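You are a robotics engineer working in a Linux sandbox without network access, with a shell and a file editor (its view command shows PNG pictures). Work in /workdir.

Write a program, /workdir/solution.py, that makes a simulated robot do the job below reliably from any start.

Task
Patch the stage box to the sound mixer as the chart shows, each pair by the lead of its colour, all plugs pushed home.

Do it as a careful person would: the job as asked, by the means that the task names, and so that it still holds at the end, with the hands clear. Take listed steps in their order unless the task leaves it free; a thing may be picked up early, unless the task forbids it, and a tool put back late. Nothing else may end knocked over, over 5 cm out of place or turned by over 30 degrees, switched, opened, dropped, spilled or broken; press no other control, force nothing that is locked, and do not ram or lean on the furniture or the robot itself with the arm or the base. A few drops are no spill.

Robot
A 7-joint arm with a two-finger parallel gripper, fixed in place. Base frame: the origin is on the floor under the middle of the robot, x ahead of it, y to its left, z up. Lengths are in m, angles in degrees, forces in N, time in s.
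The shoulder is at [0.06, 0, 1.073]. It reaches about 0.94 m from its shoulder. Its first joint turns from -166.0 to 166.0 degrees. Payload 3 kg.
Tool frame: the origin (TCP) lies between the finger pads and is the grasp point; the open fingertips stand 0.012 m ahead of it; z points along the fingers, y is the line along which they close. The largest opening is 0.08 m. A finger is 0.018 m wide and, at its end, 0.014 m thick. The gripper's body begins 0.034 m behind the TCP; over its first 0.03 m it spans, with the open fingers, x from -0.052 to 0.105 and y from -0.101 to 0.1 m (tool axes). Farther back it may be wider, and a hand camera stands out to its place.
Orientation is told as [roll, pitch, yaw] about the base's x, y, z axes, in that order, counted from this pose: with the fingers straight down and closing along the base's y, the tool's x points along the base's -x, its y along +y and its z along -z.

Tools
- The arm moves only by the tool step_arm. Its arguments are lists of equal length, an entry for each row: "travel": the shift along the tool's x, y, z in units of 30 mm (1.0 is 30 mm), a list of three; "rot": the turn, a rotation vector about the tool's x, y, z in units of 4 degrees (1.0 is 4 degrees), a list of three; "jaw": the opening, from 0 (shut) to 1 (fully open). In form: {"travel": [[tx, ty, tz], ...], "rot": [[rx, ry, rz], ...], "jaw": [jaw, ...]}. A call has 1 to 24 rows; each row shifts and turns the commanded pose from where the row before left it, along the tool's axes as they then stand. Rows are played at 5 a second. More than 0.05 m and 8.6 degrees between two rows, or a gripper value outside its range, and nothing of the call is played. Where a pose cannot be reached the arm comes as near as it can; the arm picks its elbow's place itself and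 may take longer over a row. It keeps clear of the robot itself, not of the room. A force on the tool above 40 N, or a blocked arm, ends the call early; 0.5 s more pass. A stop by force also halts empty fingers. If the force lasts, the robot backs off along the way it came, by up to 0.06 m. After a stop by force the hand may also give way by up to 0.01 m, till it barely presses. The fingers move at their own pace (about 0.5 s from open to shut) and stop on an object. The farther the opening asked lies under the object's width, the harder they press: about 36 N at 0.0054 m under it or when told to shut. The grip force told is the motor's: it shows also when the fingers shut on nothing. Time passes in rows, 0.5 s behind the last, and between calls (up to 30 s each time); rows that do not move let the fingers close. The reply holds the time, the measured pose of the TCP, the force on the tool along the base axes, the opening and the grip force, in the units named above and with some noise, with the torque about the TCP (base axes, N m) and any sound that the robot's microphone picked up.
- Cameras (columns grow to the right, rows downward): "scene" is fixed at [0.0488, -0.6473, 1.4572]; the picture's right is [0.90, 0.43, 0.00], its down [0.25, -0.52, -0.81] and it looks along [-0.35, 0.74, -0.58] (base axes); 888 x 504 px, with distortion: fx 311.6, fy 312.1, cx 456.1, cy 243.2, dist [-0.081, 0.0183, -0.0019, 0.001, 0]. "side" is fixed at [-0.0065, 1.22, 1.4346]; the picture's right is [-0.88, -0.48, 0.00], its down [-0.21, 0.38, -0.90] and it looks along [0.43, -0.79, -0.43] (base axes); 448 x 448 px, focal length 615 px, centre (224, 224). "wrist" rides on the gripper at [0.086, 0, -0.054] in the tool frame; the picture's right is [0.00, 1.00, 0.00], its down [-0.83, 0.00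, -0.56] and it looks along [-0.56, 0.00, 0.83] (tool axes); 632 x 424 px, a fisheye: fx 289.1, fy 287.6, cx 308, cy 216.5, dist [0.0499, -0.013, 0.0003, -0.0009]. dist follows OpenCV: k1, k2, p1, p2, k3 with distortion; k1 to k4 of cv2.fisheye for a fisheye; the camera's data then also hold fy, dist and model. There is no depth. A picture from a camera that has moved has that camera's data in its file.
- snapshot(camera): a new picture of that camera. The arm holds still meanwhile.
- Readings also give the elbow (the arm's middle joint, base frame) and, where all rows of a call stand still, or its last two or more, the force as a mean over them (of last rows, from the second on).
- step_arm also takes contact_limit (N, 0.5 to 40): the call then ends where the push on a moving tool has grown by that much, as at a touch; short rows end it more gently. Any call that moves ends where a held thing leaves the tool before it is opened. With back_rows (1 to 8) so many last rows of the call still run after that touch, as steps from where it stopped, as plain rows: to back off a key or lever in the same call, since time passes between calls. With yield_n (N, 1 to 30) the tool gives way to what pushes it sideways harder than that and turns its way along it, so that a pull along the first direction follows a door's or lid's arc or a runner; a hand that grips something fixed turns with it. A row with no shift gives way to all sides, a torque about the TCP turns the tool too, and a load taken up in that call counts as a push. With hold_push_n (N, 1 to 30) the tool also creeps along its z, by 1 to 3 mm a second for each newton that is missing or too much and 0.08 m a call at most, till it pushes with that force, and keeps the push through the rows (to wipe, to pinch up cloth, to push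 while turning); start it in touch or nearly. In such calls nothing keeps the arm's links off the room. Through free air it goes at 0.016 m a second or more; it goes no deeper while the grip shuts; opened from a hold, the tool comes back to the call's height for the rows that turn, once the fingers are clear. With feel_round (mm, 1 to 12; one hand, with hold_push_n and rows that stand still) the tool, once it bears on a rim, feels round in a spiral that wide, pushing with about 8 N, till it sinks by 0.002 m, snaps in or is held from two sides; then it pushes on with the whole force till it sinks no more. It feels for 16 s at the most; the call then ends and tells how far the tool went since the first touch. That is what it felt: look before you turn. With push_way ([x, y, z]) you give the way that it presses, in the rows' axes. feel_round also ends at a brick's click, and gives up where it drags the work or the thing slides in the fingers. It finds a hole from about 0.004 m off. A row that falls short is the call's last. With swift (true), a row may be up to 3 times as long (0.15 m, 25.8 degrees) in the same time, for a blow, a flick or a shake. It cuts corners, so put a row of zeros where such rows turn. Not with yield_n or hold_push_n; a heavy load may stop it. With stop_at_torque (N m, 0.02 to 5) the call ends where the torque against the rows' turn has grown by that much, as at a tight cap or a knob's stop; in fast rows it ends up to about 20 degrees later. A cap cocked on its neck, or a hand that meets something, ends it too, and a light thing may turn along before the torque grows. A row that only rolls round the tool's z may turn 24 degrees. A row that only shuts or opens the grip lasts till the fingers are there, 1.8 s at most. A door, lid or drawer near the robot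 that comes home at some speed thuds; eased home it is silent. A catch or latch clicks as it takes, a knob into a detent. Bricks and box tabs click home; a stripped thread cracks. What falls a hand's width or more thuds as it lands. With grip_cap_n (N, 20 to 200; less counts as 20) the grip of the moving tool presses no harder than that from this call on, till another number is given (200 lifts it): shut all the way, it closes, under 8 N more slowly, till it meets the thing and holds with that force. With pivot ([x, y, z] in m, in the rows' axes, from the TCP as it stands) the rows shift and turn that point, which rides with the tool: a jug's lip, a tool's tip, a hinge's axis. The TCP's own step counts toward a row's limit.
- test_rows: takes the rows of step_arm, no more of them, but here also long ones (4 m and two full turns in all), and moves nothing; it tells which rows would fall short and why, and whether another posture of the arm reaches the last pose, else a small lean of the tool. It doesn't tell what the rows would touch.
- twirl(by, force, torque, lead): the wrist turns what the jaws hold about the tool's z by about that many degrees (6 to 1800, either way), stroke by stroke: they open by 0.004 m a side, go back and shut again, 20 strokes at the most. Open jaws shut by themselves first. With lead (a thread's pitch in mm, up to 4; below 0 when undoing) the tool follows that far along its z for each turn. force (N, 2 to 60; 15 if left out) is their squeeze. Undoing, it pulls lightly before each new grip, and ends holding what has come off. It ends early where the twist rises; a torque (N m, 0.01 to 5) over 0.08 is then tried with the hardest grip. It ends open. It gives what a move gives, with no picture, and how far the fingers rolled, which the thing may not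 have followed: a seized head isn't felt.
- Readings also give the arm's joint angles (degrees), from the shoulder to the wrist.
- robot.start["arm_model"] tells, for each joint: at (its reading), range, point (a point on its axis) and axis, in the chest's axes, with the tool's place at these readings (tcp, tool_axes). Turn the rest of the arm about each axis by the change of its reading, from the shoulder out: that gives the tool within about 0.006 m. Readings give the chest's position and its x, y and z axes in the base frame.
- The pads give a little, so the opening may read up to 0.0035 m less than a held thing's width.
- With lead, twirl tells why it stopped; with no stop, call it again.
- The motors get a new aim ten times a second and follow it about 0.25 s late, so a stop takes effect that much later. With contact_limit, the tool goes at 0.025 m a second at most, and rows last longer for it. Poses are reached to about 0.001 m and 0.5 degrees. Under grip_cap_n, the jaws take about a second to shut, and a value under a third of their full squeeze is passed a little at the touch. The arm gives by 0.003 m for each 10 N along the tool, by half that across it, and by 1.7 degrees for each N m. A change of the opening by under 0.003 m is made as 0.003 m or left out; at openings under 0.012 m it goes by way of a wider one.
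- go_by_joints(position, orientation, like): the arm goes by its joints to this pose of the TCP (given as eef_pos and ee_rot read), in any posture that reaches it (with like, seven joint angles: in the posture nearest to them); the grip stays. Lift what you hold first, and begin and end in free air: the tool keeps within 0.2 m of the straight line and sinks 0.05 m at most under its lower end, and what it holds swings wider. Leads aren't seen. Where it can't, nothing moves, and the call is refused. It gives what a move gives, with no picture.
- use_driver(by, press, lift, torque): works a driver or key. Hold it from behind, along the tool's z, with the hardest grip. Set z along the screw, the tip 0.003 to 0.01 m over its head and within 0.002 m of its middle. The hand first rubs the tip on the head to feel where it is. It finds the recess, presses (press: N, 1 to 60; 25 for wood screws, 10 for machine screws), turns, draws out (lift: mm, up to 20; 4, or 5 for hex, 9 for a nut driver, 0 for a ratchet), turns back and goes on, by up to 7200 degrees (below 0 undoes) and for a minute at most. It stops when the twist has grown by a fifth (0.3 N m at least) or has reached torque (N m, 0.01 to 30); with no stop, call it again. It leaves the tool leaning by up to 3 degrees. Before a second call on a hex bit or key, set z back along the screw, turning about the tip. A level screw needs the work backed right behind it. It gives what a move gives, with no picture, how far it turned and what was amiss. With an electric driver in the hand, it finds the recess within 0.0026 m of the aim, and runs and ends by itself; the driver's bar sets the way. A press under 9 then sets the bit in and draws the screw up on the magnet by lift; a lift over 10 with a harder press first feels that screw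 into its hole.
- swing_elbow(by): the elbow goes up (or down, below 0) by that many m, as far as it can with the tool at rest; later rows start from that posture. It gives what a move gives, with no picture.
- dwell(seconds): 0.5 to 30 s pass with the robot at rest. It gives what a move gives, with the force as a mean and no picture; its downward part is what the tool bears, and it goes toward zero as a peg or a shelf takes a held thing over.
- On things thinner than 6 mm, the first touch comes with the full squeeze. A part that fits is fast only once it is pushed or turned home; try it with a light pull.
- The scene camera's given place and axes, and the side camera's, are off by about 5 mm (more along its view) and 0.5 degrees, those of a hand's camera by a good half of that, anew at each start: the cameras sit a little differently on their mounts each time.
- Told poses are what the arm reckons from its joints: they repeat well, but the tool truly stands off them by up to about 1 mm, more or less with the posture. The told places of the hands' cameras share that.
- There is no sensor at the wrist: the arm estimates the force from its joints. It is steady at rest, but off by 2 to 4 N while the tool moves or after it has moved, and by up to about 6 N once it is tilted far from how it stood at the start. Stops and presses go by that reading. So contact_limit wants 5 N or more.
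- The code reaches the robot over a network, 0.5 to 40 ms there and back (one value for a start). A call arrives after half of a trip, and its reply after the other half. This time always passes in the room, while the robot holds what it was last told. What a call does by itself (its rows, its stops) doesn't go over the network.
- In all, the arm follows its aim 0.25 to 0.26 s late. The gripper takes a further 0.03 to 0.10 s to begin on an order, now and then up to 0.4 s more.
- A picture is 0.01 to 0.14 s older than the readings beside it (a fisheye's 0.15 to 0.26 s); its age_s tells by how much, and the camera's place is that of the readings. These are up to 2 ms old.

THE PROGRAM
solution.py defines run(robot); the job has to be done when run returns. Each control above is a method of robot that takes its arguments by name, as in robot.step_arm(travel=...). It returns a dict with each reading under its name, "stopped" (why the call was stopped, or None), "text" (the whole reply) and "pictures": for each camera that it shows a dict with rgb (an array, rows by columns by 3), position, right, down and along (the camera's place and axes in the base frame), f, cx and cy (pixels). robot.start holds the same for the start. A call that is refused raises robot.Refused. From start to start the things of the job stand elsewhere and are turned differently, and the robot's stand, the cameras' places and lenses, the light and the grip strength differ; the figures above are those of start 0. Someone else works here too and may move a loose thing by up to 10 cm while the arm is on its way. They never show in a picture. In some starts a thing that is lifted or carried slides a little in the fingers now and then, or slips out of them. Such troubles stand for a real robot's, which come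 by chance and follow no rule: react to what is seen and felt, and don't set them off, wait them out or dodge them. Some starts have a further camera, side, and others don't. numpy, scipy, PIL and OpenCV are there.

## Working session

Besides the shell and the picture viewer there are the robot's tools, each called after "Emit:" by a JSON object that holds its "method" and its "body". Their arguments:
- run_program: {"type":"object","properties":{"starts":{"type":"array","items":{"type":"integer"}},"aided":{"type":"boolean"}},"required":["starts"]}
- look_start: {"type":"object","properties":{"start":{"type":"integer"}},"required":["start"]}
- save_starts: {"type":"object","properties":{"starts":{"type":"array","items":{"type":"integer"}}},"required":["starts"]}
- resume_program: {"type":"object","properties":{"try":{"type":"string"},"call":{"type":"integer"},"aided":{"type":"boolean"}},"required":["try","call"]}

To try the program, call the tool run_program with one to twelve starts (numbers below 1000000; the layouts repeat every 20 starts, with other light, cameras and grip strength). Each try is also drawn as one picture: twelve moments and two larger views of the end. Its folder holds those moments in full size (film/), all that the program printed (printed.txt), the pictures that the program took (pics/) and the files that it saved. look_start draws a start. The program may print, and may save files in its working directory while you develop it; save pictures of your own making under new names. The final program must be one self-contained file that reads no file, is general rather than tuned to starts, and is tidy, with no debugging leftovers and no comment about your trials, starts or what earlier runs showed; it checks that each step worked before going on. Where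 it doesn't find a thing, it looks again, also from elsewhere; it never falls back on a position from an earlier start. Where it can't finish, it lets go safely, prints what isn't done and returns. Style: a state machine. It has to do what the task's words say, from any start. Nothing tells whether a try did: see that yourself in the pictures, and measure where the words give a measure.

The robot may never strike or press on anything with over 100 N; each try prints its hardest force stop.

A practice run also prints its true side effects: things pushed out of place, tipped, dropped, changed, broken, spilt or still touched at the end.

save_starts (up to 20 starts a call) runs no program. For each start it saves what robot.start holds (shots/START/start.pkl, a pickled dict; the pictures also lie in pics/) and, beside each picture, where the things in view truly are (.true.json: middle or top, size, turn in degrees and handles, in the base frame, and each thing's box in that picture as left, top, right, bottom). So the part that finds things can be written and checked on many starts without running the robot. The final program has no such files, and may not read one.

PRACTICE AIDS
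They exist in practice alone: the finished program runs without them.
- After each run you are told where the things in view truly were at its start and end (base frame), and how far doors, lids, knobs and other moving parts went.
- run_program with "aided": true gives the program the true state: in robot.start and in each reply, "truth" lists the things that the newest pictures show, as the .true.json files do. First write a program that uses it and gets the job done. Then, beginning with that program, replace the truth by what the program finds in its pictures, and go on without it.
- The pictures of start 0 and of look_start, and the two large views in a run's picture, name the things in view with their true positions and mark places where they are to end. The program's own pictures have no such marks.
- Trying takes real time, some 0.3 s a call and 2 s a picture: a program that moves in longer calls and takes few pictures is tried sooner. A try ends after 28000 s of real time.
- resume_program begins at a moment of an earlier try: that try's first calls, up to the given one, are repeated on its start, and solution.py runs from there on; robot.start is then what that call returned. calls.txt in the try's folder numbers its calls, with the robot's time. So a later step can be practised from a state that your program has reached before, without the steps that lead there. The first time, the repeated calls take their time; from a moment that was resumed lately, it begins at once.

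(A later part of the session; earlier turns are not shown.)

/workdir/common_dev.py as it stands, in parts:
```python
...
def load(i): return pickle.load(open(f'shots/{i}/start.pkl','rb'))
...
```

Emit:
{"method": "run_program", "body": {"starts": [75,74,60,62], "aided": true}}

```text
start 75: the program ran to its end; ended at 1135 s after 805 calls; force stops 0; side effects: none; picture: runs/030_start75/film.png
truly, at the start (base frame, m): red lead middle [0.383, 0.578, 0.744]; red plug middle [0.211, 0.811, 0.747], turned -144.0 degrees; red plug middle [0.588, 0.376, 0.747], turned 52.0 degrees; yellow lead middle [0.415, 0.315, 0.743]; yellow plug middle [0.215, 0.526, 0.747], turned -138.0 degrees; yellow plug middle [0.615, 0.106, 0.747], turned 46.0 degrees; green lead middle [0.38, 0.586, 0.743]; green plug middle [0.165, 0.78, 0.747], turned -133.0 degrees; green plug middle [0.61, 0.411, 0.747], turned 58.0 degrees; blue lead middle [0.411, 0.428, 0.743]; blue plug middle [0.198, 0.625, 0.747], turned 78.0 degrees; blue plug middle [0.594, 0.206, 0.747], turned -154.0 degrees; white lead middle [0.506, 0.387, 0.743]; white plug middle [0.321, 0.61, 0.747], turned -140.0 degrees; white plug middle [0.693, 0.167, 0.747], turned 37.0 degrees; orange lead middle [0.333, 0.435, 0.743]
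truly, at the end (base frame, m): red lead middle [0.364, 0.505, 0.756]; red plug middle [0.295, 0.722, 0.78], turned -41.0 degrees; red plug middle [0.587, 0.458, 0.78], turned -57.0 degrees; yellow lead middle [0.345, 0.497, 0.759]; yellow plug middle [0.324, 0.695, 0.78], turned -40.0 degrees; yellow plug middle [0.563, 0.49, 0.78], turned -136.0 degrees; green lead middle [0.408, 0.456, 0.76]; green plug middle [0.353, 0.667, 0.78], turned 133.0 degrees; green plug middle [0.634, 0.394, 0.78], turned 128.0 degrees; blue lead middle [0.433, 0.42, 0.759]; blue plug middle [0.382, 0.639, 0.78], turned 122.0 degrees; blue plug middle [0.658, 0.362, 0.78], turned -57.0 degrees; white lead middle [0.433, 0.426, 0.755]; white plug middle [0.41, 0.611, 0.78], turned 133.0 degrees; white plug middle [0.611, 0.426, 0.78], turned -48.0 degrees; orange lead middle [0.467, 0.369, 0.75]
Not done: the orange lead is not home in the mixer.
dry0 tug0 mag1 y1 dro1 o0 maw0 w0 mar1 r1 b0 w1 g1 mag0 g0 mar0 y0 b1 o1 puo1 o1 r0 | pics 147 calls 805 cpu 67

start 74: the program ran to its end; ended at 27 s after 20 calls; force stops 0; side effects: none; picture: runs/030_start74/film.png
truly, at the start (base frame, m): red lead middle [0.321, 0.435, 0.744]; red plug middle [0.112, 0.63, 0.747], turned -140.0 degrees; red plug middle [0.573, 0.303, 0.747], turned -11.0 degrees; yellow lead middle [0.265, 0.326, 0.743]; yellow plug middle [0.062, 0.533, 0.747], turned -137.0 degrees; yellow plug middle [0.47, 0.121, 0.747], turned 47.0 degrees; green lead middle [0.376, 0.466, 0.743]; green plug middle [0.168, 0.668, 0.747], turned -134.0 degrees; green plug middle [0.586, 0.266, 0.747], turned 48.0 degrees; blue lead middle [0.401, 0.315, 0.743]; blue plug middle [0.197, 0.52, 0.747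], turned 49.0 degrees; blue plug middle [0.615, 0.118, 0.747], turned -136.0 degrees; white lead middle [0.423, 0.356, 0.743]; white plug middle [0.207, 0.549, 0.747], turned 52.0 degrees; white plug middle [0.638, 0.161, 0.747], turned -139.0 degrees; orange lead middle [0.311, 0.356, 0.743]
truly, at the end (base frame, m): red lead middle [0.321, 0.435, 0.744]; red plug middle [0.112, 0.63, 0.747], turned -140.0 degrees; red plug middle [0.573, 0.303, 0.747], turned -11.0 degrees; yellow lead middle [0.265, 0.326, 0.743]; yellow plug middle [0.062, 0.533, 0.747], turned -137.0 degrees; yellow plug middle [0.47, 0.121, 0.747], turned 47.0 degrees; green lead middle [0.376, 0.466, 0.743]; green plug middle [0.168, 0.668, 0.747], turned -134.0 degrees; green plug middle [0.586, 0.266, 0.747], turned 48.0 degrees; blue lead middle [0.401, 0.315, 0.743]; blue plug middle [0.197, 0.52, 0.747], turned 49.0 degrees; blue plug middle [0.615, 0.118, 0.747], turned -136.0 degrees; white lead middle [0.423, 0.356, 0.743]; white plug middle [0.207, 0.549, 0.747], turned 52.0 degrees; white plug middle [0.638, 0.161, 0.747], turned -139.0 degrees; orange lead middle [0.311, 0.356, 0.743]
Not done: no lead is plugged in, as the boxes or the chart could not be made out.
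 | pics 10 calls 20 cpu 1

start 60: the program ran to its end; ended at 905 s after 650 calls; force stops 0; side effects: none; picture: runs/030_start60/film.png
truly, at the start (base frame, m): red lead middle [0.538, 0.246, 0.743]; red plug middle [0.546, 0.536, 0.747], turned 178.0 degrees; red plug middle [0.531, -0.044, 0.747], turned -2.0 degrees; yellow lead middle [0.421, 0.11, 0.743]; yellow plug middle [0.43, 0.4, 0.747], turned 176.0 degrees; yellow plug middle [0.412, -0.18, 0.747], turned 2.0 degrees; green lead middle [0.611, 0.271, 0.743]; green plug middle [0.619, 0.561, 0.747], turned 177.0 degrees; green plug middle [0.617, -0.018, 0.747], turned 5.0 degrees; blue lead middle [0.468, 0.087, 0.744]; blue plug middle [0.481, 0.376, 0.747], turned 0.0 degrees; blue plug middle [0.459, -0.202, 0.747], turned -177.0 degrees; white lead middle [0.583, 0.093, 0.743]; white plug middle [0.604, 0.382, 0.747], turned -3.0 degrees; white plug middle [0.558, -0.196, 0.747], turned 175.0 degrees; orange lead middle [0.461, 0.205, 0.744]
truly, at the end (base frame, m): red lead middle [0.51, 0.248, 0.755]; red plug middle [0.633, 0.433, 0.78], turned -87.0 degrees; red plug middle [0.634, 0.081, 0.78], turned 106.0 degrees; yellow lead middle [0.492, 0.252, 0.757]; yellow plug middle [0.636, 0.393, 0.78], turned -83.0 degrees; yellow plug middle [0.633, 0.121, 0.78], turned 141.0 degrees; green lead middle [0.524, 0.18, 0.758]; green plug middle [0.639, 0.353, 0.78], turned -83.0 degrees; green plug middle [0.636, 0.001, 0.78], turned -91.0 degrees; blue lead middle [0.512, 0.13, 0.757]; blue plug middle [0.643, 0.313, 0.78], turned -84.0 degrees; blue plug middle [0.637, -0.039, 0.78], turned -89.0 degrees; white lead middle [0.557, 0.115, 0.756]; white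 plug middle [0.646, 0.273, 0.78], turned -82.0 degrees; white plug middle [0.635, 0.041, 0.78], turned -89.0 degrees; orange lead middle [0.506, 0.075, 0.758]
All leads are plugged in as the chart shows.
dry0 mag1 y1 dro1 o0 r1 maw0 w0 b0 w1 g1 mag0 g0 y0 b1 o1 r0 | pics 106 calls 650 cpu 39

start 62: the program ran to its end; ended at 928 s after 658 calls; force stops 0; side effects: none; picture: runs/030_start62/film.png
truly, at the start (base frame, m): red lead middle [0.372, 0.528, 0.743]; red plug middle [0.174, 0.74, 0.747], turned -137.0 degrees; red plug middle [0.571, 0.318, 0.747], turned 44.0 degrees; yellow lead middle [0.401, 0.326, 0.744]; yellow plug middle [0.211, 0.542, 0.747], turned -125.0 degrees; yellow plug middle [0.607, 0.13, 0.747], turned 58.0 degrees; green lead middle [0.485, 0.492, 0.743]; green plug middle [0.28, 0.697, 0.747], turned -135.0 degrees; green plug middle [0.692, 0.289, 0.747], turned 46.0 degrees; blue lead middle [0.468, 0.336, 0.743]; blue plug middle [0.271, 0.549, 0.747], turned 51.0 degrees; blue plug middle [0.666, 0.124, 0.747], turned -139.0 degrees; white lead middle [0.549, 0.391, 0.743]; white plug middle [0.336, 0.587, 0.747], turned 56.0 degrees; white plug middle [0.763, 0.195, 0.747], turned 60.0 degrees; orange lead middle [0.331, 0.419, 0.743]
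truly, at the end (base frame, m): red lead middle [0.353, 0.494, 0.758]; red plug middle [0.321, 0.687, 0.78], turned 134.0 degrees; red plug middle [0.577, 0.461, 0.78], turned 135.0 degrees; yellow lead middle [0.348, 0.473, 0.758]; yellow plug middle [0.349, 0.659, 0.78], turned -43.0 degrees; yellow plug middle [0.549, 0.49, 0.78], turned -49.0 degrees; green lead middle [0.421, 0.425, 0.755]; green plug middle [0.378, 0.631, 0.78], turned 134.0 degrees; green plug middle [0.632, 0.403, 0.78], turned -48.0 degrees; blue lead middle [0.451, 0.388, 0.757]; blue plug middle [0.407, 0.603, 0.78], turned -21.0 degrees; blue plug middle [0.659, 0.374, 0.78], turned -49.0 degrees; white lead middle [0.437, 0.385, 0.757]; white plug middle [0.435, 0.576, 0.78], turned -42.0 degrees; white plug middle [0.604, 0.432, 0.78], turned -47.0 degrees; orange lead middle [0.472, 0.355, 0.76]
All leads are plugged in as the chart shows.
dro1 o0 dry0 y1! puy1 y1 pry1 r1 maw0 w0 b0 w1 mag0 g0 mag1 g1 y0 b1 o1 r0 | pics 111 calls 658 cpu 40
```

```bash
cd /workdir; cat runs/030_start74/trace.txt | head -40; ls runs/030_start74/pics; cat show.py; cat runs/030_start74/calls.txt | cut -c1-200 | head -30
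```

```text
look_round None call0 t0
  pic 1
look_round None call2 t3
  pic 2
look_round None call4 t6
  call5 t11 {} F[0.9, 0.5, 1.1] op0.0799 rot[0.1, -5.1, 115.7] heard=None stop=None SHORT
  pic 3
look_round None call6 t11
  pic 4
look_round None call8 t15
  call9 t19 {} F[1.3, 0.8, 0.7] op0.0799 rot[-0.2, -4.6, 99.0] heard=None stop=None SHORT
  pic 5
  pic 6
look_round None call12 t21
  pic 7
look_round None call14 t23
  call15 t25 {} F[2.0, 1.7, 0.8] op0.0799 rot[-0.1, -5.3, 121.5] heard=None stop=None SHORT
  pic 8
look_round None call16 t25
  call17 t26 {} F[0.2, 1.8, 2.1] op0.0799 rot[-0.1, -5.3, 118.1] heard=None stop=None SHORT
  pic 9
look_round None call18 t26
  call19 t27 {} F[0.0, 1.9, 1.9] op0.0799 rot[-0.1, -5.2, 118.1] heard=None stop=None SHORT
  pic 10
look_round None call20 t27
wind_up None call20 t27000_scene.json
000_scene.png
000_side.json
000_side.png
000_wrist.json
000_wrist.png
002_wrist.json
002_wrist.png
005_wrist.json
005_wrist.png
008_wrist.json
008_wrist.png
010_wrist.json
010_wrist.png
013_wrist.json
013_wrist.png
015_wrist.json
015_wrist.png
017_wrist.json
017_wrist.png
020_wrist.json
020_wrist.png
022_wrist.json
022_wrist.png
024_wrist.json
024_wrist.png
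from common_dev import *
from core import *
import sys
L,V=run_views(sys.argv[1],View)
ims=[]
for i in map(int,sys.argv[2:]):
    v=V[i]; im=v.rgb.copy()
    for g,p,_ in L[i].get('fits',[]):
        for q in v.project(outline_of(Plug(**p),v.position,L[i]["state"] not in ("release","check","inspect"))[0]): cv2.circle(im,(int(q[0]*16),int(q[1]*16)),8,(255,0,255),-1,shift=4)
    cv2.putText(im,f"{i} {L[i]['state']} {L[i]['end']}",(4,14),0,0.5,(255,0,255)); ims.append(im)
sv('a',sheet(ims,2 if len(ims)<5 else 3))
1 3.4 s step_arm
2 3.4 s snapshot
3 6.1 s step_arm
4 6.2 s snapshot
5 11.3 s step_arm
6 11.3 s snapshot
7 15.3 s step_arm
8 15.3 s snapshot
9 18.7 s step_arm
10 18.8 s snapshot
11 21.1 s step_arm
12 21.2 s snapshot
13 22.8 s step_arm
14 22.8 s snapshot
15 25.4 s step_arm
16 25.5 s snapshot
17 26.2 s step_arm
18 26.3 s snapshot
19 27.1 s step_arm
20 27.1 s snapshot
```

View /workdir/runs/030_start74/film.png

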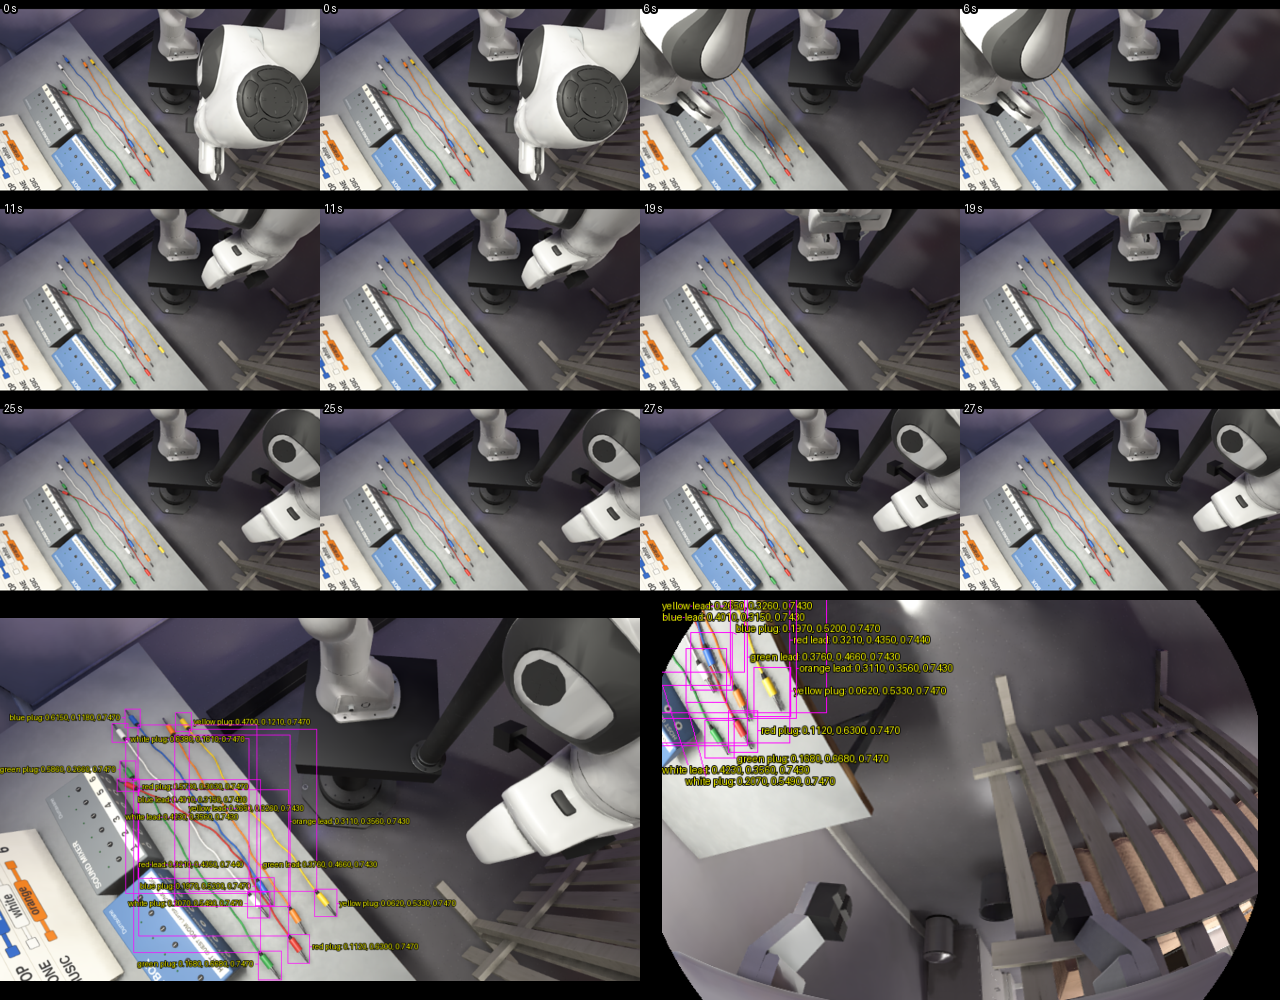

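```bash
cd /workdir; cat common_dev.py; python3 show.py 030_start74 0 1 2 3 4 5 6 7 8; python3 - <<'E'
import pickle
L=pickle.load(open('runs/030_start74/log.pkl','rb'))
for l in L: r=l['reading']; print(r['eef_pos'],r['ee_rot'],r['joint angles'])
E
```

```text
import pickle, numpy as np, cv2, json
def load(i): return pickle.load(open(f'shots/{i}/start.pkl','rb'))
def sv(name,rgb): cv2.imwrite(f'/workdir/view/{name}.png', np.ascontiguousarray(rgb[...,::-1]))
def sheet(ims,cols):
    h=max(i.shape[0] for i in ims); w=max(i.shape[1] for i in ims)
    rows=(len(ims)+cols-1)//cols
    o=np.zeros((rows*h,cols*w,3),np.uint8)
    for k,i in enumerate(ims):
        if i.ndim==2: i=np.dstack([i]*3)
        o[k//cols*h:k//cols*h+i.shape[0],k%cols*w:k%cols*w+i.shape[1]]=i
    return o
import glob,os,re
def surveys():
    o={}
    for f in sorted(glob.glob('/workdir/runs/00[45]_start*/log.pkl')):
        o[int(re.search(r'start(\d+)',f).group(1))]=f
    return dict(sorted(o.items()))

def survey_views(k,View):
    L=pickle.load(open(surveys()[k],'rb'))
    return L,{i:View(s['pictures']['wrist'],s['last']) for i,s in enumerate(L) if 'wrist' in s['pictures'] and 'last' in s}
def run_views(run,View):
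    from PIL import Image
    d=glob.glob(f'/workdir/runs/{run}*')[0]
    L=pickle.load(open(d+'/log.pkl','rb')); fs=sorted((f for f in glob.glob(d+'/pics/*_wrist.png') if not f.endswith('/000_wrist.png')),key=lambda f:int(os.path.basename(f).split('_')[0]))
    class Lazy:
        def __len__(s): return len(L)
        def __getitem__(s,i):   # 1-based, as in trace.txt
            f=fs[i-1]; p=json.load(open(f[:-4]+'.json')); p['rgb']=np.array(Image.open(f).convert('RGB'))
            return View(p,L[i-1]['reading'],L[i-1]['mount'])
    return [None]+L,Lazy()

def rebuild(run,i):
    """Table as it was after the scan that ended with picture i."""
    import core
    L,V=run_views(run,core.View); k=int(re.search(r'start(\d+)',glob.glob(f'/workdir/runs/{run}*')[0]).group(1))
    class R: start=load(k%20); Refused=Exception
    arm=core.Arm(R); arm.reading=L[i]['reading']; t=L[i]['table']
    T=core.Table(arm,[core.Box(*b) for b in t['boxes']],None); T.sockets=t['sockets']; T.seated=t['seated']
    T.loose={e:core.Plug(**p) for e,p in t['loose'].items()}
    j=i
    while L[j]['state']=='scan':
        v=V[j]; a=np.sign(T.front.local(v.position)[0])*0.2
        T.maps.append(T.map(v,T.front.middle+a*T.front.right-0.14*T.front.inward,0.56,0.42)); j-=1
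    f=[n for n in range(1,len(L)) if L[n]['state']=='scan'][:2]
    T.edge=core.find_edge([V[n] for n in f],T.front,0.18)
    return L,V,T
[-0.0501, 0.488, 1.0803] [0.0, -4.8, 103.0] [62.3, -14.1, 38.5, 130.6, 10.8, 56.1, -8.4]
[0.327, 0.4213, 1.0793] [0.0, -5.1, 57.3] [38.4, -11.9, 18.4, 131.3, 4.7, 54.9, -3.2]
[-0.1165, 0.321, 1.0805] [0.1, -5.1, 115.7] [162.2, -46.3, -38.5, 151.0, -31.0, 66.2, 28.8]
[0.5479, 0.1075, 1.0803] [0.2, -5.0, 12.6] [101.6, -57.3, -70.4, 126.4, -55.9, 80.7, 39.8]
[-0.032, 0.1979, 1.0783] [-0.2, -4.6, 99.0] [127.8, -73.3, -9.5, 169.8, -11.5, 79.5, 27.5]
[0.2379, 0.3999, 1.0798] [0.4, -5.0, 65.7] [115.1, -31.7, -45.0, 140.7, -25.7, 60.1, 20.4]
[0.1226, 0.4959, 1.0796] [-0.3, -4.9, 82.9] [130.3, -15.7, -45.0, 130.7, -14.0, 56.4, 10.4]
[-0.1994, 0.4225, 1.0813] [-0.1, -5.3, 121.5] [161.5, -15.3, -37.9, 131.6, -11.7, 55.7, 8.8]
[-0.1836, 0.4071, 1.0811] [-0.1, -5.3, 118.1] [159.0, -19.5, -35.7, 135.3, -14.4, 56.2, 13.8]
[-0.1838, 0.4073, 1.081] [-0.1, -5.2, 118.1] [159.0, -19.4, -35.7, 135.2, -14.3, 56.3, 13.8]Traceback (most recent call last):
  File "/workdir/show.py", line 8, in <module>
    for g,p,_ in L[i].get('fits',[]):
                 ^^^^^^^^
AttributeError: 'NoneType' object has no attribute 'get'
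```

View /workdir/view/a.png

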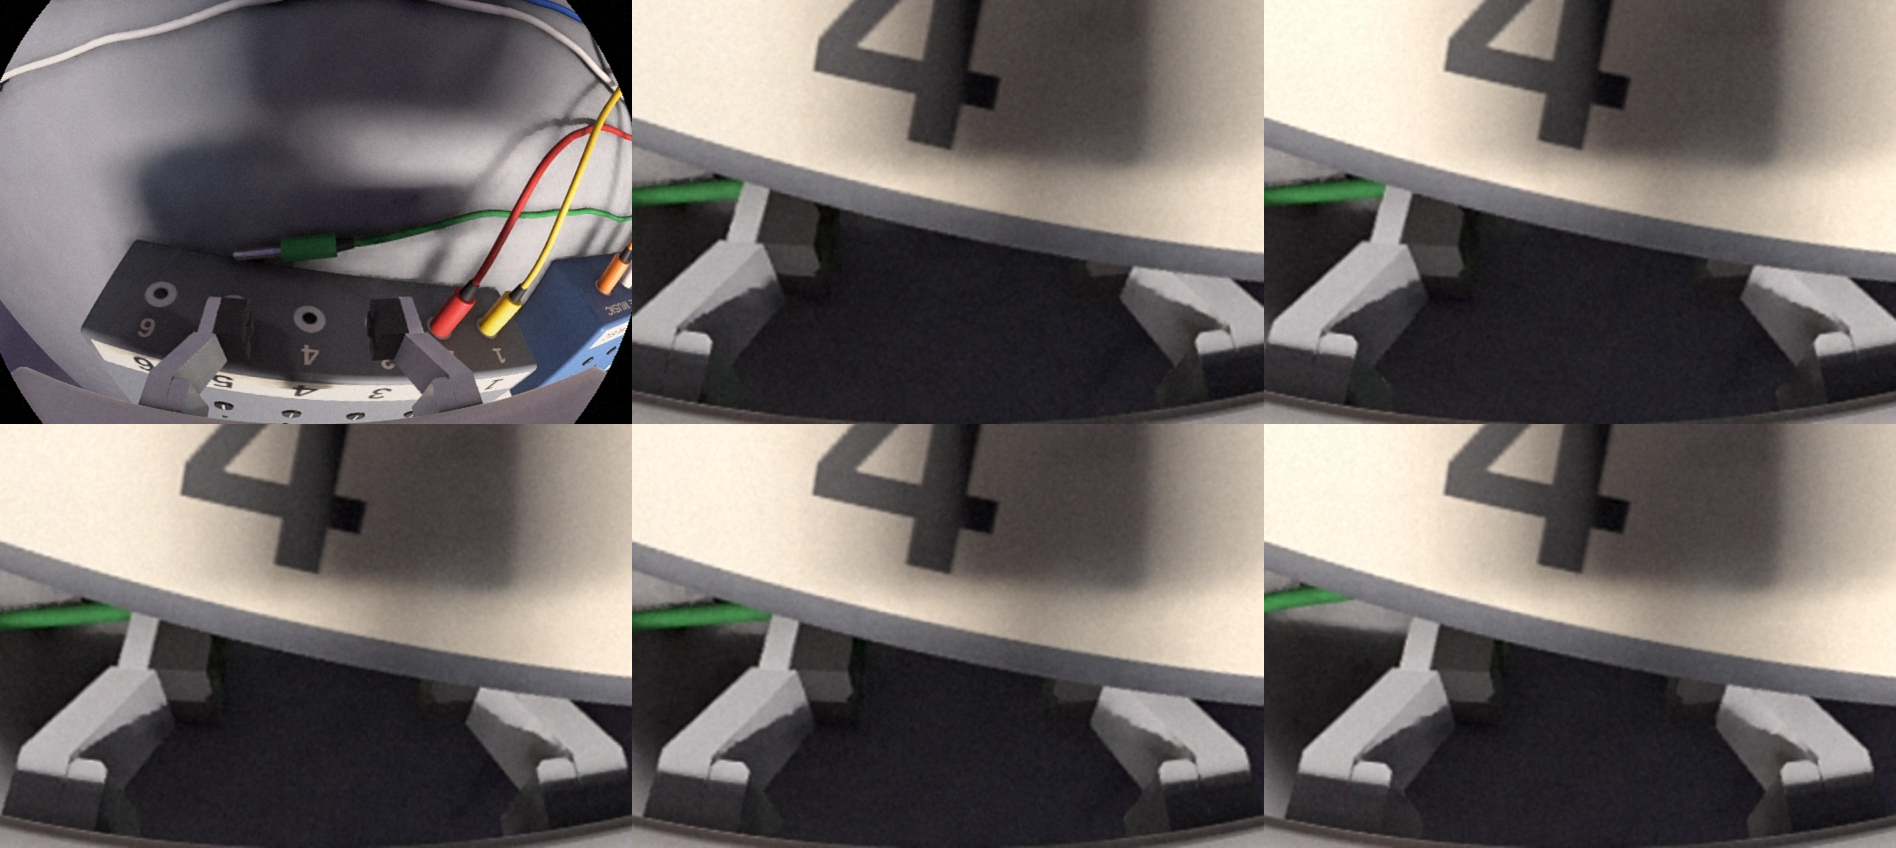

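```bash
cd /workdir; python3 show.py 030_start74 1 2 4 6 7 8
```

```text
(no output)
```

View /workdir/view/a.png

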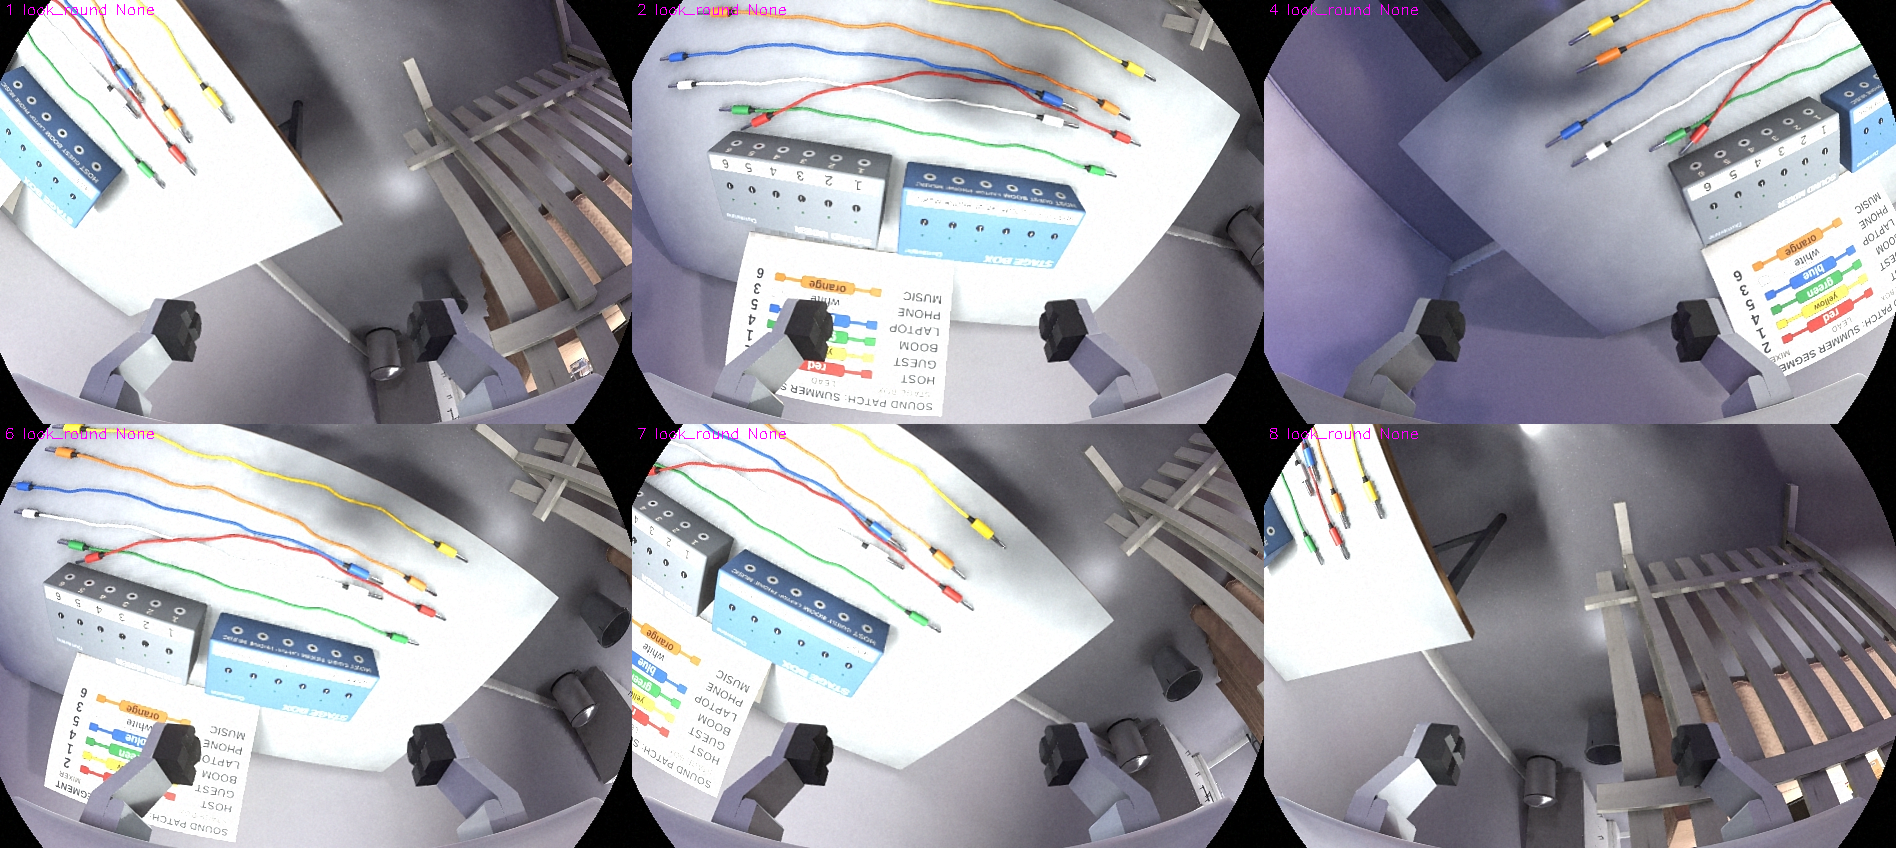

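```bash
cd /workdir; grep -n "" runs/030_start75/trace.txt | sed -n '/pick_up (.orange., 1)/,$p' | cut -c1-230 | head -150
```

```text
424:pick_up ('orange', 1) call614 t873
425:  pic 103
426:  fit orange d[-0.9, 0.4, -0.0] yaw0.9 slope-0.0 z0.7473 s0.92
427:  fit orange d[-2.1, 0.4, 1.6] yaw0.9 slope-3.0 z0.7488 s0.93
428:  descend True miss[-0.1, -0.2, -0.4] F[-2.8, -3.1, -0.6]
429:  call620 t886 {'grip_cap_n': 200} F[-2.7, -3.1, -0.5] op0.0126 rot[-0.2, -0.8, -45.8] heard=None stop=None 
430:  pic 104
431:  fit orange d[1.2, -0.6, -1.0] yaw0.2 slope-1.0 z0.8304 s0.91
432:carry ('orange', 1) call622 t890
433:aim ('orange', 1) call624 t896
434:  pic 105
435:  fit orange d[0.5, 0.4, -0.8] yaw0.1 slope1.1 z0.7804 s0.97
436:  held [-3.4, -0.2, 10.4] [-0.9998  0.0045  0.021 ] hole [-23.9, 32.3, 0.1]
437:put_back ('orange', 1) call625 t896
438:let_go ('orange', 1) call628 t904
439:scan  call630 t908
440:  pic 106
441:  pic 107
442:   r0:0.98(-325,154,103) o1:0.94(393,231,-92)
443:choose  call637 t919
444:pick_up ('orange', 1) call637 t919
445:  pic 108
446:  fit orange d[-1.2, 0.3, -0.0] yaw1.8 slope-0.0 z0.7473 s0.93
447:  fit orange d[-1.6, 0.2, 0.8] yaw1.7 slope-2.3 z0.7480 s0.94
448:  descend True miss[-0.5, -0.0, -0.1] F[0.0, -0.4, -3.0]
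449:  call643 t930 {'grip_cap_n': 200} F[0.0, -0.5, -2.9] op0.0126 rot[0.0, -3.9, -44.0] heard=None stop=None 
450:  pic 109
451:  fit orange d[0.5, -0.3, 0.6] yaw-0.1 slope-0.8 z0.8308 s0.93
452:carry ('orange', 1) call645 t934
453:aim ('orange', 1) call647 t941
454:  pic 110
455:  fit orange d[-0.2, 0.2, -0.1] yaw0.1 slope0.4 z0.7805 s0.97
456:  held [-1.3, -0.1, 9.5] [-0.9968 -0.0008  0.0803] hole [0.0, 0.0, 0.0]
457:insert ('orange', 1) call650 t943
458:  push from 23.0 way 10.5 most 19 stiff True: 1.6/4 3.3/4 3.4/4 4.9/5 6.8/6 7.5/7 7.5/11 7.5/15 7.6/17 7.6/19 grip 28.9
459:release ('orange', 1) call662 t956
460:check ('orange', 1) call664 t959
461:  pic 111
462:  pic 112
463:  fit orange d[2.9, -1.6, -0.0] yaw0.4 slope-0.0 z0.7802 s0.54
464:  fit orange d[-4.0, -0.0, -0.4] yaw-1.5 slope-0.1 z0.7799 s0.58
465:  fit orange d[4.6, -0.0, -0.2] yaw-1.6 slope-0.1 z0.7800 s0.59
466:  gap ('orange', 1) None heard=
467:scan  call671 t968
468:  pic 113
469:  pic 114
470:  pic 115
471:  pic 116
472:  track [[-1.2, -0.1], [-1.2, 0.3]]
473:  pic 117
474:   r0:0.98(-324,155,101) o1:0.63(307,41,-36)
475:choose  call687 t989
476:pick_up ('red', 0) call687 t989
477:  pic 118
478:  fit red d[-2.0, 0.2, -0.0] yaw-2.3 slope-0.0 z0.7473 s0.98
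479:  fit red d[-1.9, 0.2, -0.0] yaw-2.4 slope-0.6 z0.7472 s0.98
480:  descend True miss[-0.4, -0.0, -0.1] F[-2.0, -2.9, -0.3]
481:  call693 t1000 {'grip_cap_n': 200} F[-2.5, -3.1, -1.0] op0.0126 rot[-0.2, -4.0, 147.7] heard=None stop=None 
482:  pic 119
483:  fit red d[1.1, -0.1, 0.3] yaw-0.1 slope-0.9 z0.8306 s0.96
484:carry ('red', 0) call695 t1004
485:aim ('red', 0) call697 t1011
486:  pic 120
487:  fit red d[-1.2, 0.1, 0.1] yaw0.3 slope0.7 z0.7799 s0.96
488:  held [-0.8, -0.1, 9.6] [-0.9973  0.0035  0.0735] hole [-0.1, 0.1, -0.4]
489:insert ('red', 0) call700 t1014
490:  call702 t1019 {'contact_limit': 15} F[-0.4, -0.6, -3.0] op0.0126 rot[-0.2, -3.5, 46.3] heard=None stop=stopped in row 8: the force on the tool changed by as much as was asked; the commanded pose now lies on the row's line, a
491:  push from 18.6 way 14.9 most 19 stiff False: -0.1/2 -0.1/7 -0.1/11 0.2/14 0.9/16 1.8/18 2.8/18 3.6/18 4.9/17 6.6/18 7.6/18 8.2/18 9.7/19 10.8/18 12.5/17* 13.2/19 14.1/20 14.7/20 grip 28.6
492:release ('red', 0) call720 t1032
493:check ('red', 0) call722 t1036
494:  pic 121
495:  fit red d[4.2, 1.1, 0.1] yaw-0.5 slope-0.0 z0.7804 s0.98
496:  fit red d[13.0, 1.1, 0.3] yaw-0.6 slope-0.1 z0.7806 s0.98
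497:  fit red d[4.6, 1.1, 0.2] yaw0.6 slope0.1 z0.7804 s0.53
498:  gap ('red', 0) -2.2 heard=snap
499:  pic 122
500:  track [[-0.5, -1.1], [-0.5, -0.6]]
501:  pic 123
502:  fit red d[1.7, 0.2, -0.3] yaw-0.1 slope-0.2 z0.7800 s0.98
503:  fit red d[10.3, 0.2, -0.1] yaw-0.2 slope-0.3 z0.7801 s0.98
504:  fit red d[8.0, 0.1, 0.2] yaw0.4 slope0.1 z0.7805 s0.58
505:  gap ('red', 0) 0.3 heard=snap
506:scan  call731 t1044
507:  pic 124
508:  pic 125
509:  pic 126
510:   o1:0.64(307,41,-36)
511:choose  call741 t1056
512:scan  call741 t1056
513:  pic 127
514:  track [[0.7, 0.3], [0.7, -0.1]]
515:  pic 128
516:  pic 129
517:  pic 130
518:  pic 131
519:   o1:0.63(307,41,-36)
520:choose  call756 t1075
521:scan  call756 t1075
522:  pic 132
523:  track [[0.9, 0.2], [0.9, -0.2]]
524:  pic 133
525:  pic 134
526:  pic 135
527:  pic 136
528:   o1:0.65(306,42,-35)
529:choose  call771 t1095
530:scan  call771 t1095
531:  pic 137
532:  track [[0.9, 0.2], [0.9, -0.2]]
533:  pic 138
534:  pic 139
535:  pic 140
536:  pic 141
537:   o1:0.64(307,42,-35)
538:choose  call786 t1115
539:inspect ('orange', 1) call786 t1115
540:  pic 142
541:  pic 143
542:  fit red d[2.4, 0.6, 0.0] yaw-0.2 slope-0.2 z0.7803 s0.98
543:  fit red d[11.1, 0.6, 0.1] yaw-0.2 slope-0.2 z0.7804 s0.98
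544:  fit red d[8.3, 0.6, 0.4] yaw-0.1 slope0.1 z0.7806 s0.56
545:  gap ('red', 0) -0.4 heard=snap
546:  fit yellow d[2.8, 0.5, 0.6] yaw-0.5 slope0.3 z0.7808 s0.97
547:  fit yellow d[11.6, 0.5, 0.7] yaw-0.5 slope0.3 z0.7810 s0.98
548:  fit yellow d[8.1, 0.6, 0.2] yaw-0.2 slope0.1 z0.7805 s0.56
549:  gap ('yellow', 0) -0.6 heard=snap
550:  fit green d[2.5, 0.6, 0.5] yaw-0.1 slope0.3 z0.7807 s0.92
551:  fit green d[11.2, 0.6, 0.6] yaw-0.2 slope0.3 z0.7808 s0.92
552:  fit green d[9.0, 0.5, 0.1] yaw0.1 slope0.0 z0.7803 s0.58
553:  gap ('green', 0) -0.5 heard=snap
554:  pic 144
555:  fit blue d[2.1, 0.3, 0.3] yaw-0.1 slope0.0 z0.7806 s0.93
556:  fit blue d[10.1, 0.3, 0.3] yaw0.1 slope-0.0 z0.7806 s0.93
557:  fit blue d[7.7, 0.3, 0.2] yaw-0.1 slope0.0 z0.7805 s0.60
558:  gap ('blue', 0) -0.1 heard=snap
559:  fit white d[2.2, 0.6, 0.7] yaw-0.4 slope0.3 z0.7810 s0.99
560:  fit white d[10.9, 0.6, 0.9] yaw-0.4 slope0.3 z0.7811 s0.99
561:  fit white d[8.4, 0.5, 0.4] yaw0.5 slope0.1 z0.7806 s0.61
562:  gap ('white', 0) -0.2 heard=snap
563:  fit orange d[2.0, 0.6, 0.5] yaw-0.1 slope0.3 z0.7807 s0.99
564:  fit orange d[10.5, 0.7, 0.4] yaw-0.3 slope0.2 z0.7807 s0.98
565:  fit orange d[9.3, 0.6, 0.1] yaw0.3 slope0.0 z0.7804 s0.61
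566:  gap ('orange', 0) 0.0 heard=snap
567:  pic 145
568:  track [[0.8, 0.2], [0.8, -0.2]]
569:  pic 146
570:  fit red d[1.3, -0.6, -0.2] yaw-0.1 slope-0.2 z0.7800 s0.97
571:  fit red d[10.1, -0.6, -0.1] yaw-0.1 slope-0.2 z0.7802 s0.97
572:  fit red d[7.5, -0.6, 0.2] yaw0.1 slope0.0 z0.7804 s0.55
573:  gap ('red', 1) 0.7 heard=snap
```

```bash
cd /workdir; python3 show.py 030_start75 105 110 111 112; grep -n track runs/030_start75/trace.txt; grep -n "hole" runs/030_start75/trace.txt | cut -c1-150
```

```text
23:  track [[39.5, -0.0], [39.5, 0.4]]
40:  track [[0.6, -0.2], [0.6, -0.7]]
54:  track [[0.9, 0.2], [0.9, 0.2]]
108:  track [[0.9, -0.5], [0.9, -0.5]]
385:  track [[-0.9, -2.8], [-1.0, 0.2]]
472:  track [[-1.2, -0.1], [-1.2, 0.3]]
500:  track [[-0.5, -1.1], [-0.5, -0.6]]
514:  track [[0.7, 0.3], [0.7, -0.1]]
523:  track [[0.9, 0.2], [0.9, -0.2]]
532:  track [[0.9, 0.2], [0.9, -0.2]]
568:  track [[0.8, 0.2], [0.8, -0.2]]
82:  held [-1.6, -0.4, 9.5] [-0.9977 -0.0023  0.0684] hole [0.4, -0.5, -0.1]
124:  held [-1.2, 0.0, 10.2] [-0.9984  0.0066  0.0554] hole [0.1, -0.1, -0.0]
165:  held [-1.3, -0.2, 9.5] [-0.9984  0.0072  0.056 ] hole [-0.0, 0.0, 0.3]
206:  held [-0.4, -0.1, 9.1] [-0.9969  0.0003  0.0788] hole [-0.3, 0.3, -0.5]
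234:  held [-1.4, -0.1, 10.2] [-0.9988  0.0117  0.047 ] hole [-0.0, 0.0, -0.0]
262:  held [-4.0, -0.1, 10.3] [-0.9992  0.0021 -0.039 ] hole [-0.2, 0.3, -0.1]
290:  held [-1.0, -0.1, 10.2] [-0.9966 -0.0022  0.0824] hole [-0.3, 0.4, -0.1]
331:  held [-1.0, -0.2, 9.5] [-0.9971  0.0145  0.0754] hole [-0.0, 0.0, 0.2]
373:  held [-2.5, -0.2, 11.0] [-0.9988  0.0093  0.0475] hole [-0.0, 0.0, -0.1]
408:  held [-1.6, -0.4, 8.9] [-0.9996  0.004   0.0273] hole [-0.1, 0.2, 0.1]
436:  held [-3.4, -0.2, 10.4] [-0.9998  0.0045  0.021 ] hole [-23.9, 32.3, 0.1]
456:  held [-1.3, -0.1, 9.5] [-0.9968 -0.0008  0.0803] hole [0.0, 0.0, 0.0]
488:  held [-0.8, -0.1, 9.6] [-0.9973  0.0035  0.0735] hole [-0.1, 0.1, -0.4]
```

View /workdir/view/a.png

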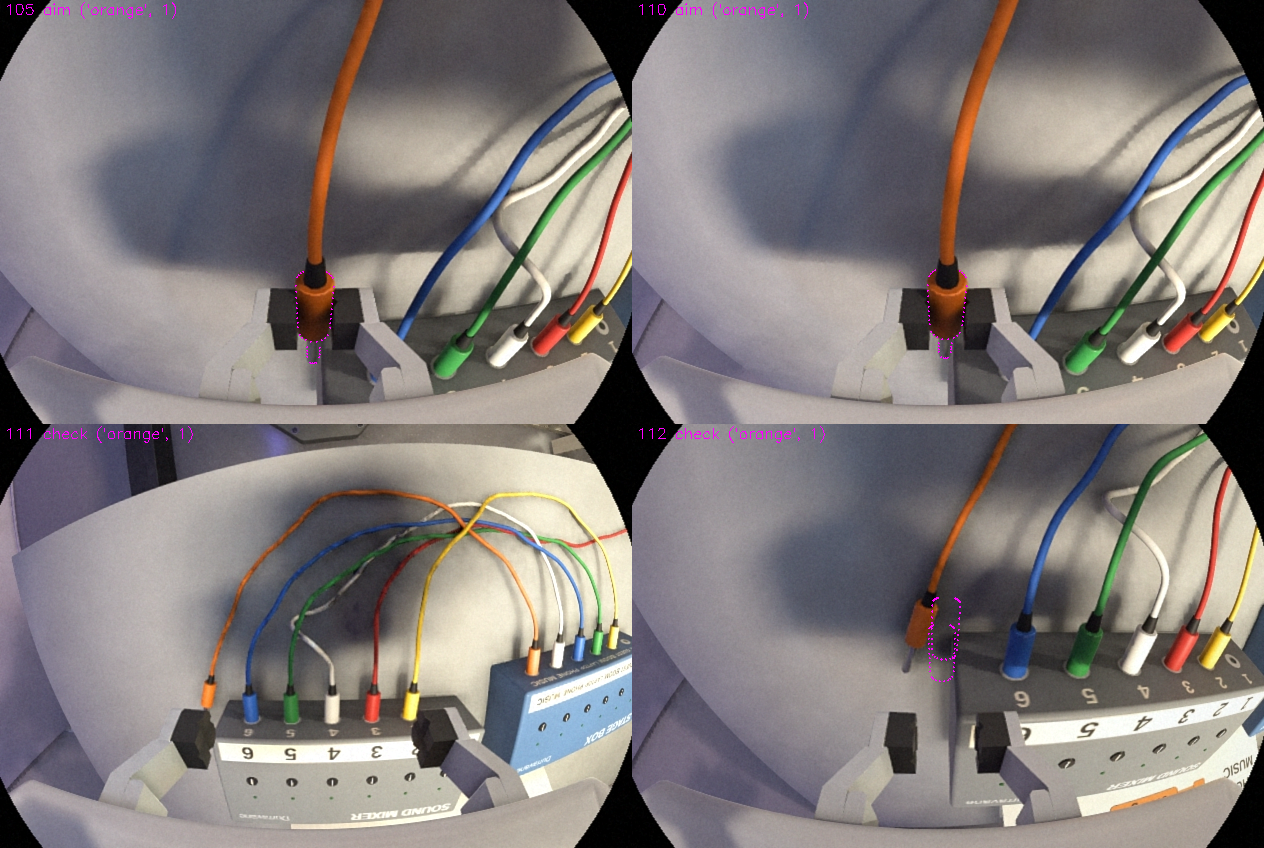

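```bash
cd /workdir; head -42 runs/030_start75/trace.txt | cut -c1-250; python3 show.py 030_start75 4 7 12 13 14 15
```

```text
look_round None call0 t0
  pic 1
  pic 2
survey_boxes None call4 t5
  pic 3
  pic 4
  untwist [-23.5, 26.7, 62.2, 116.6, -20.8, 34.9, -20.7] [30.9, 13.3, 5.0, 116.7, 17.1, 34.6, -46.0] 2.3 None
  pic 5
  pic 6
  pic 7
  pic 8
  pic 9
  pic 10
   [Box(middle=array([0.3705, 0.6532, 0.7803]), yaw=np.float64(47.26210278088493)), Box(middle=array([0.6027, 0.4449, 0.7803]), yaw=np.float64(36.566306901436036))] [-2.7, 2.7, -4.2] [-0.0648  0.123   0.0103]
study_chart None call39 t42
  pic 11
   {('red', 0): 0, ('red', 1): 1, ('yellow', 0): 1, ('yellow', 1): 0, ('green', 0): 2, ('green', 1): 3, ('blue', 0): 3, ('blue', 1): 4, ('white', 0): 4, ('white', 1): 2, ('orange', 0): 5, ('orange', 1): 5}
scan  call42 t47
  pic 12
  pic 13
  pic 14
  pic 15
  track [[39.5, -0.0], [39.5, 0.4]]
  pic 16
   edge 251.6 45.1084982986512
   r1:1.00(182,61,-88) r0:0.96(-371,-9,74) o1:1.00(242,205,-92) o0:0.99(-319,170,88) y1:1.00(383,244,-92) y0:0.93(-179,200,83) g0:0.98(-384,43,93) g1:0.93(172,22,-81) b1:1.00(301,181,-106) b0:0.98(-255,136,91) w1:0.96(400,143,-101) w0:0.93(-156,67,79
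choose  call57 t68
move_aside ('yellow', 0) call57 t68
  pic 17
  fit yellow d[-2.4, -0.2, -0.0] yaw1.5 slope-0.0 z0.7473 s0.89
  fit yellow d[-2.1, -1.2, -1.0] yaw1.6 slope-0.2 z0.7463 s0.89
  place ('yellow', 0) DRAW_OUT grasp op0.044 yaw-5 lean-0 roll0 room43.0 -> ([-368.2, 207.3], -3) 0.4s
  descend True miss[-0.9, -0.7, 0.4] F[-3.4, -0.7, -1.8]
  call64 t80 {'grip_cap_n': 20} F[-4.1, -0.8, 1.0] op0.0292 rot[-0.1, 0.0, 43.1] heard=None stop=None 
let_go ('yellow', 0) call69 t94
scan  call71 t97
  pic 18
  untwist [68.8, 29.7, -40.9, 94.4, 14.4, 77.5, -23.7] [40.6, 24.0, -6.6, 94.6, -0.9, 76.4, -13.7] 1.7 None
  pic 19
  track [[0.6, -0.2], [0.6, -0.7]]
   r1:1.00(181,61,-86) o1:1.00(243,205,-92) o0:0.99(-318,169,88) y1:1.00(191,231,-90) y0:0.79(-373,208,90) g0:0.92(-385,42,89) g1:0.89(174,22,-81) b1:1.00(302,181,-106) b0:0.97(-255,136,91) w0:0.98(-154,66,80) w1:0.94(401,144,-100)
choose  call81 t111
```

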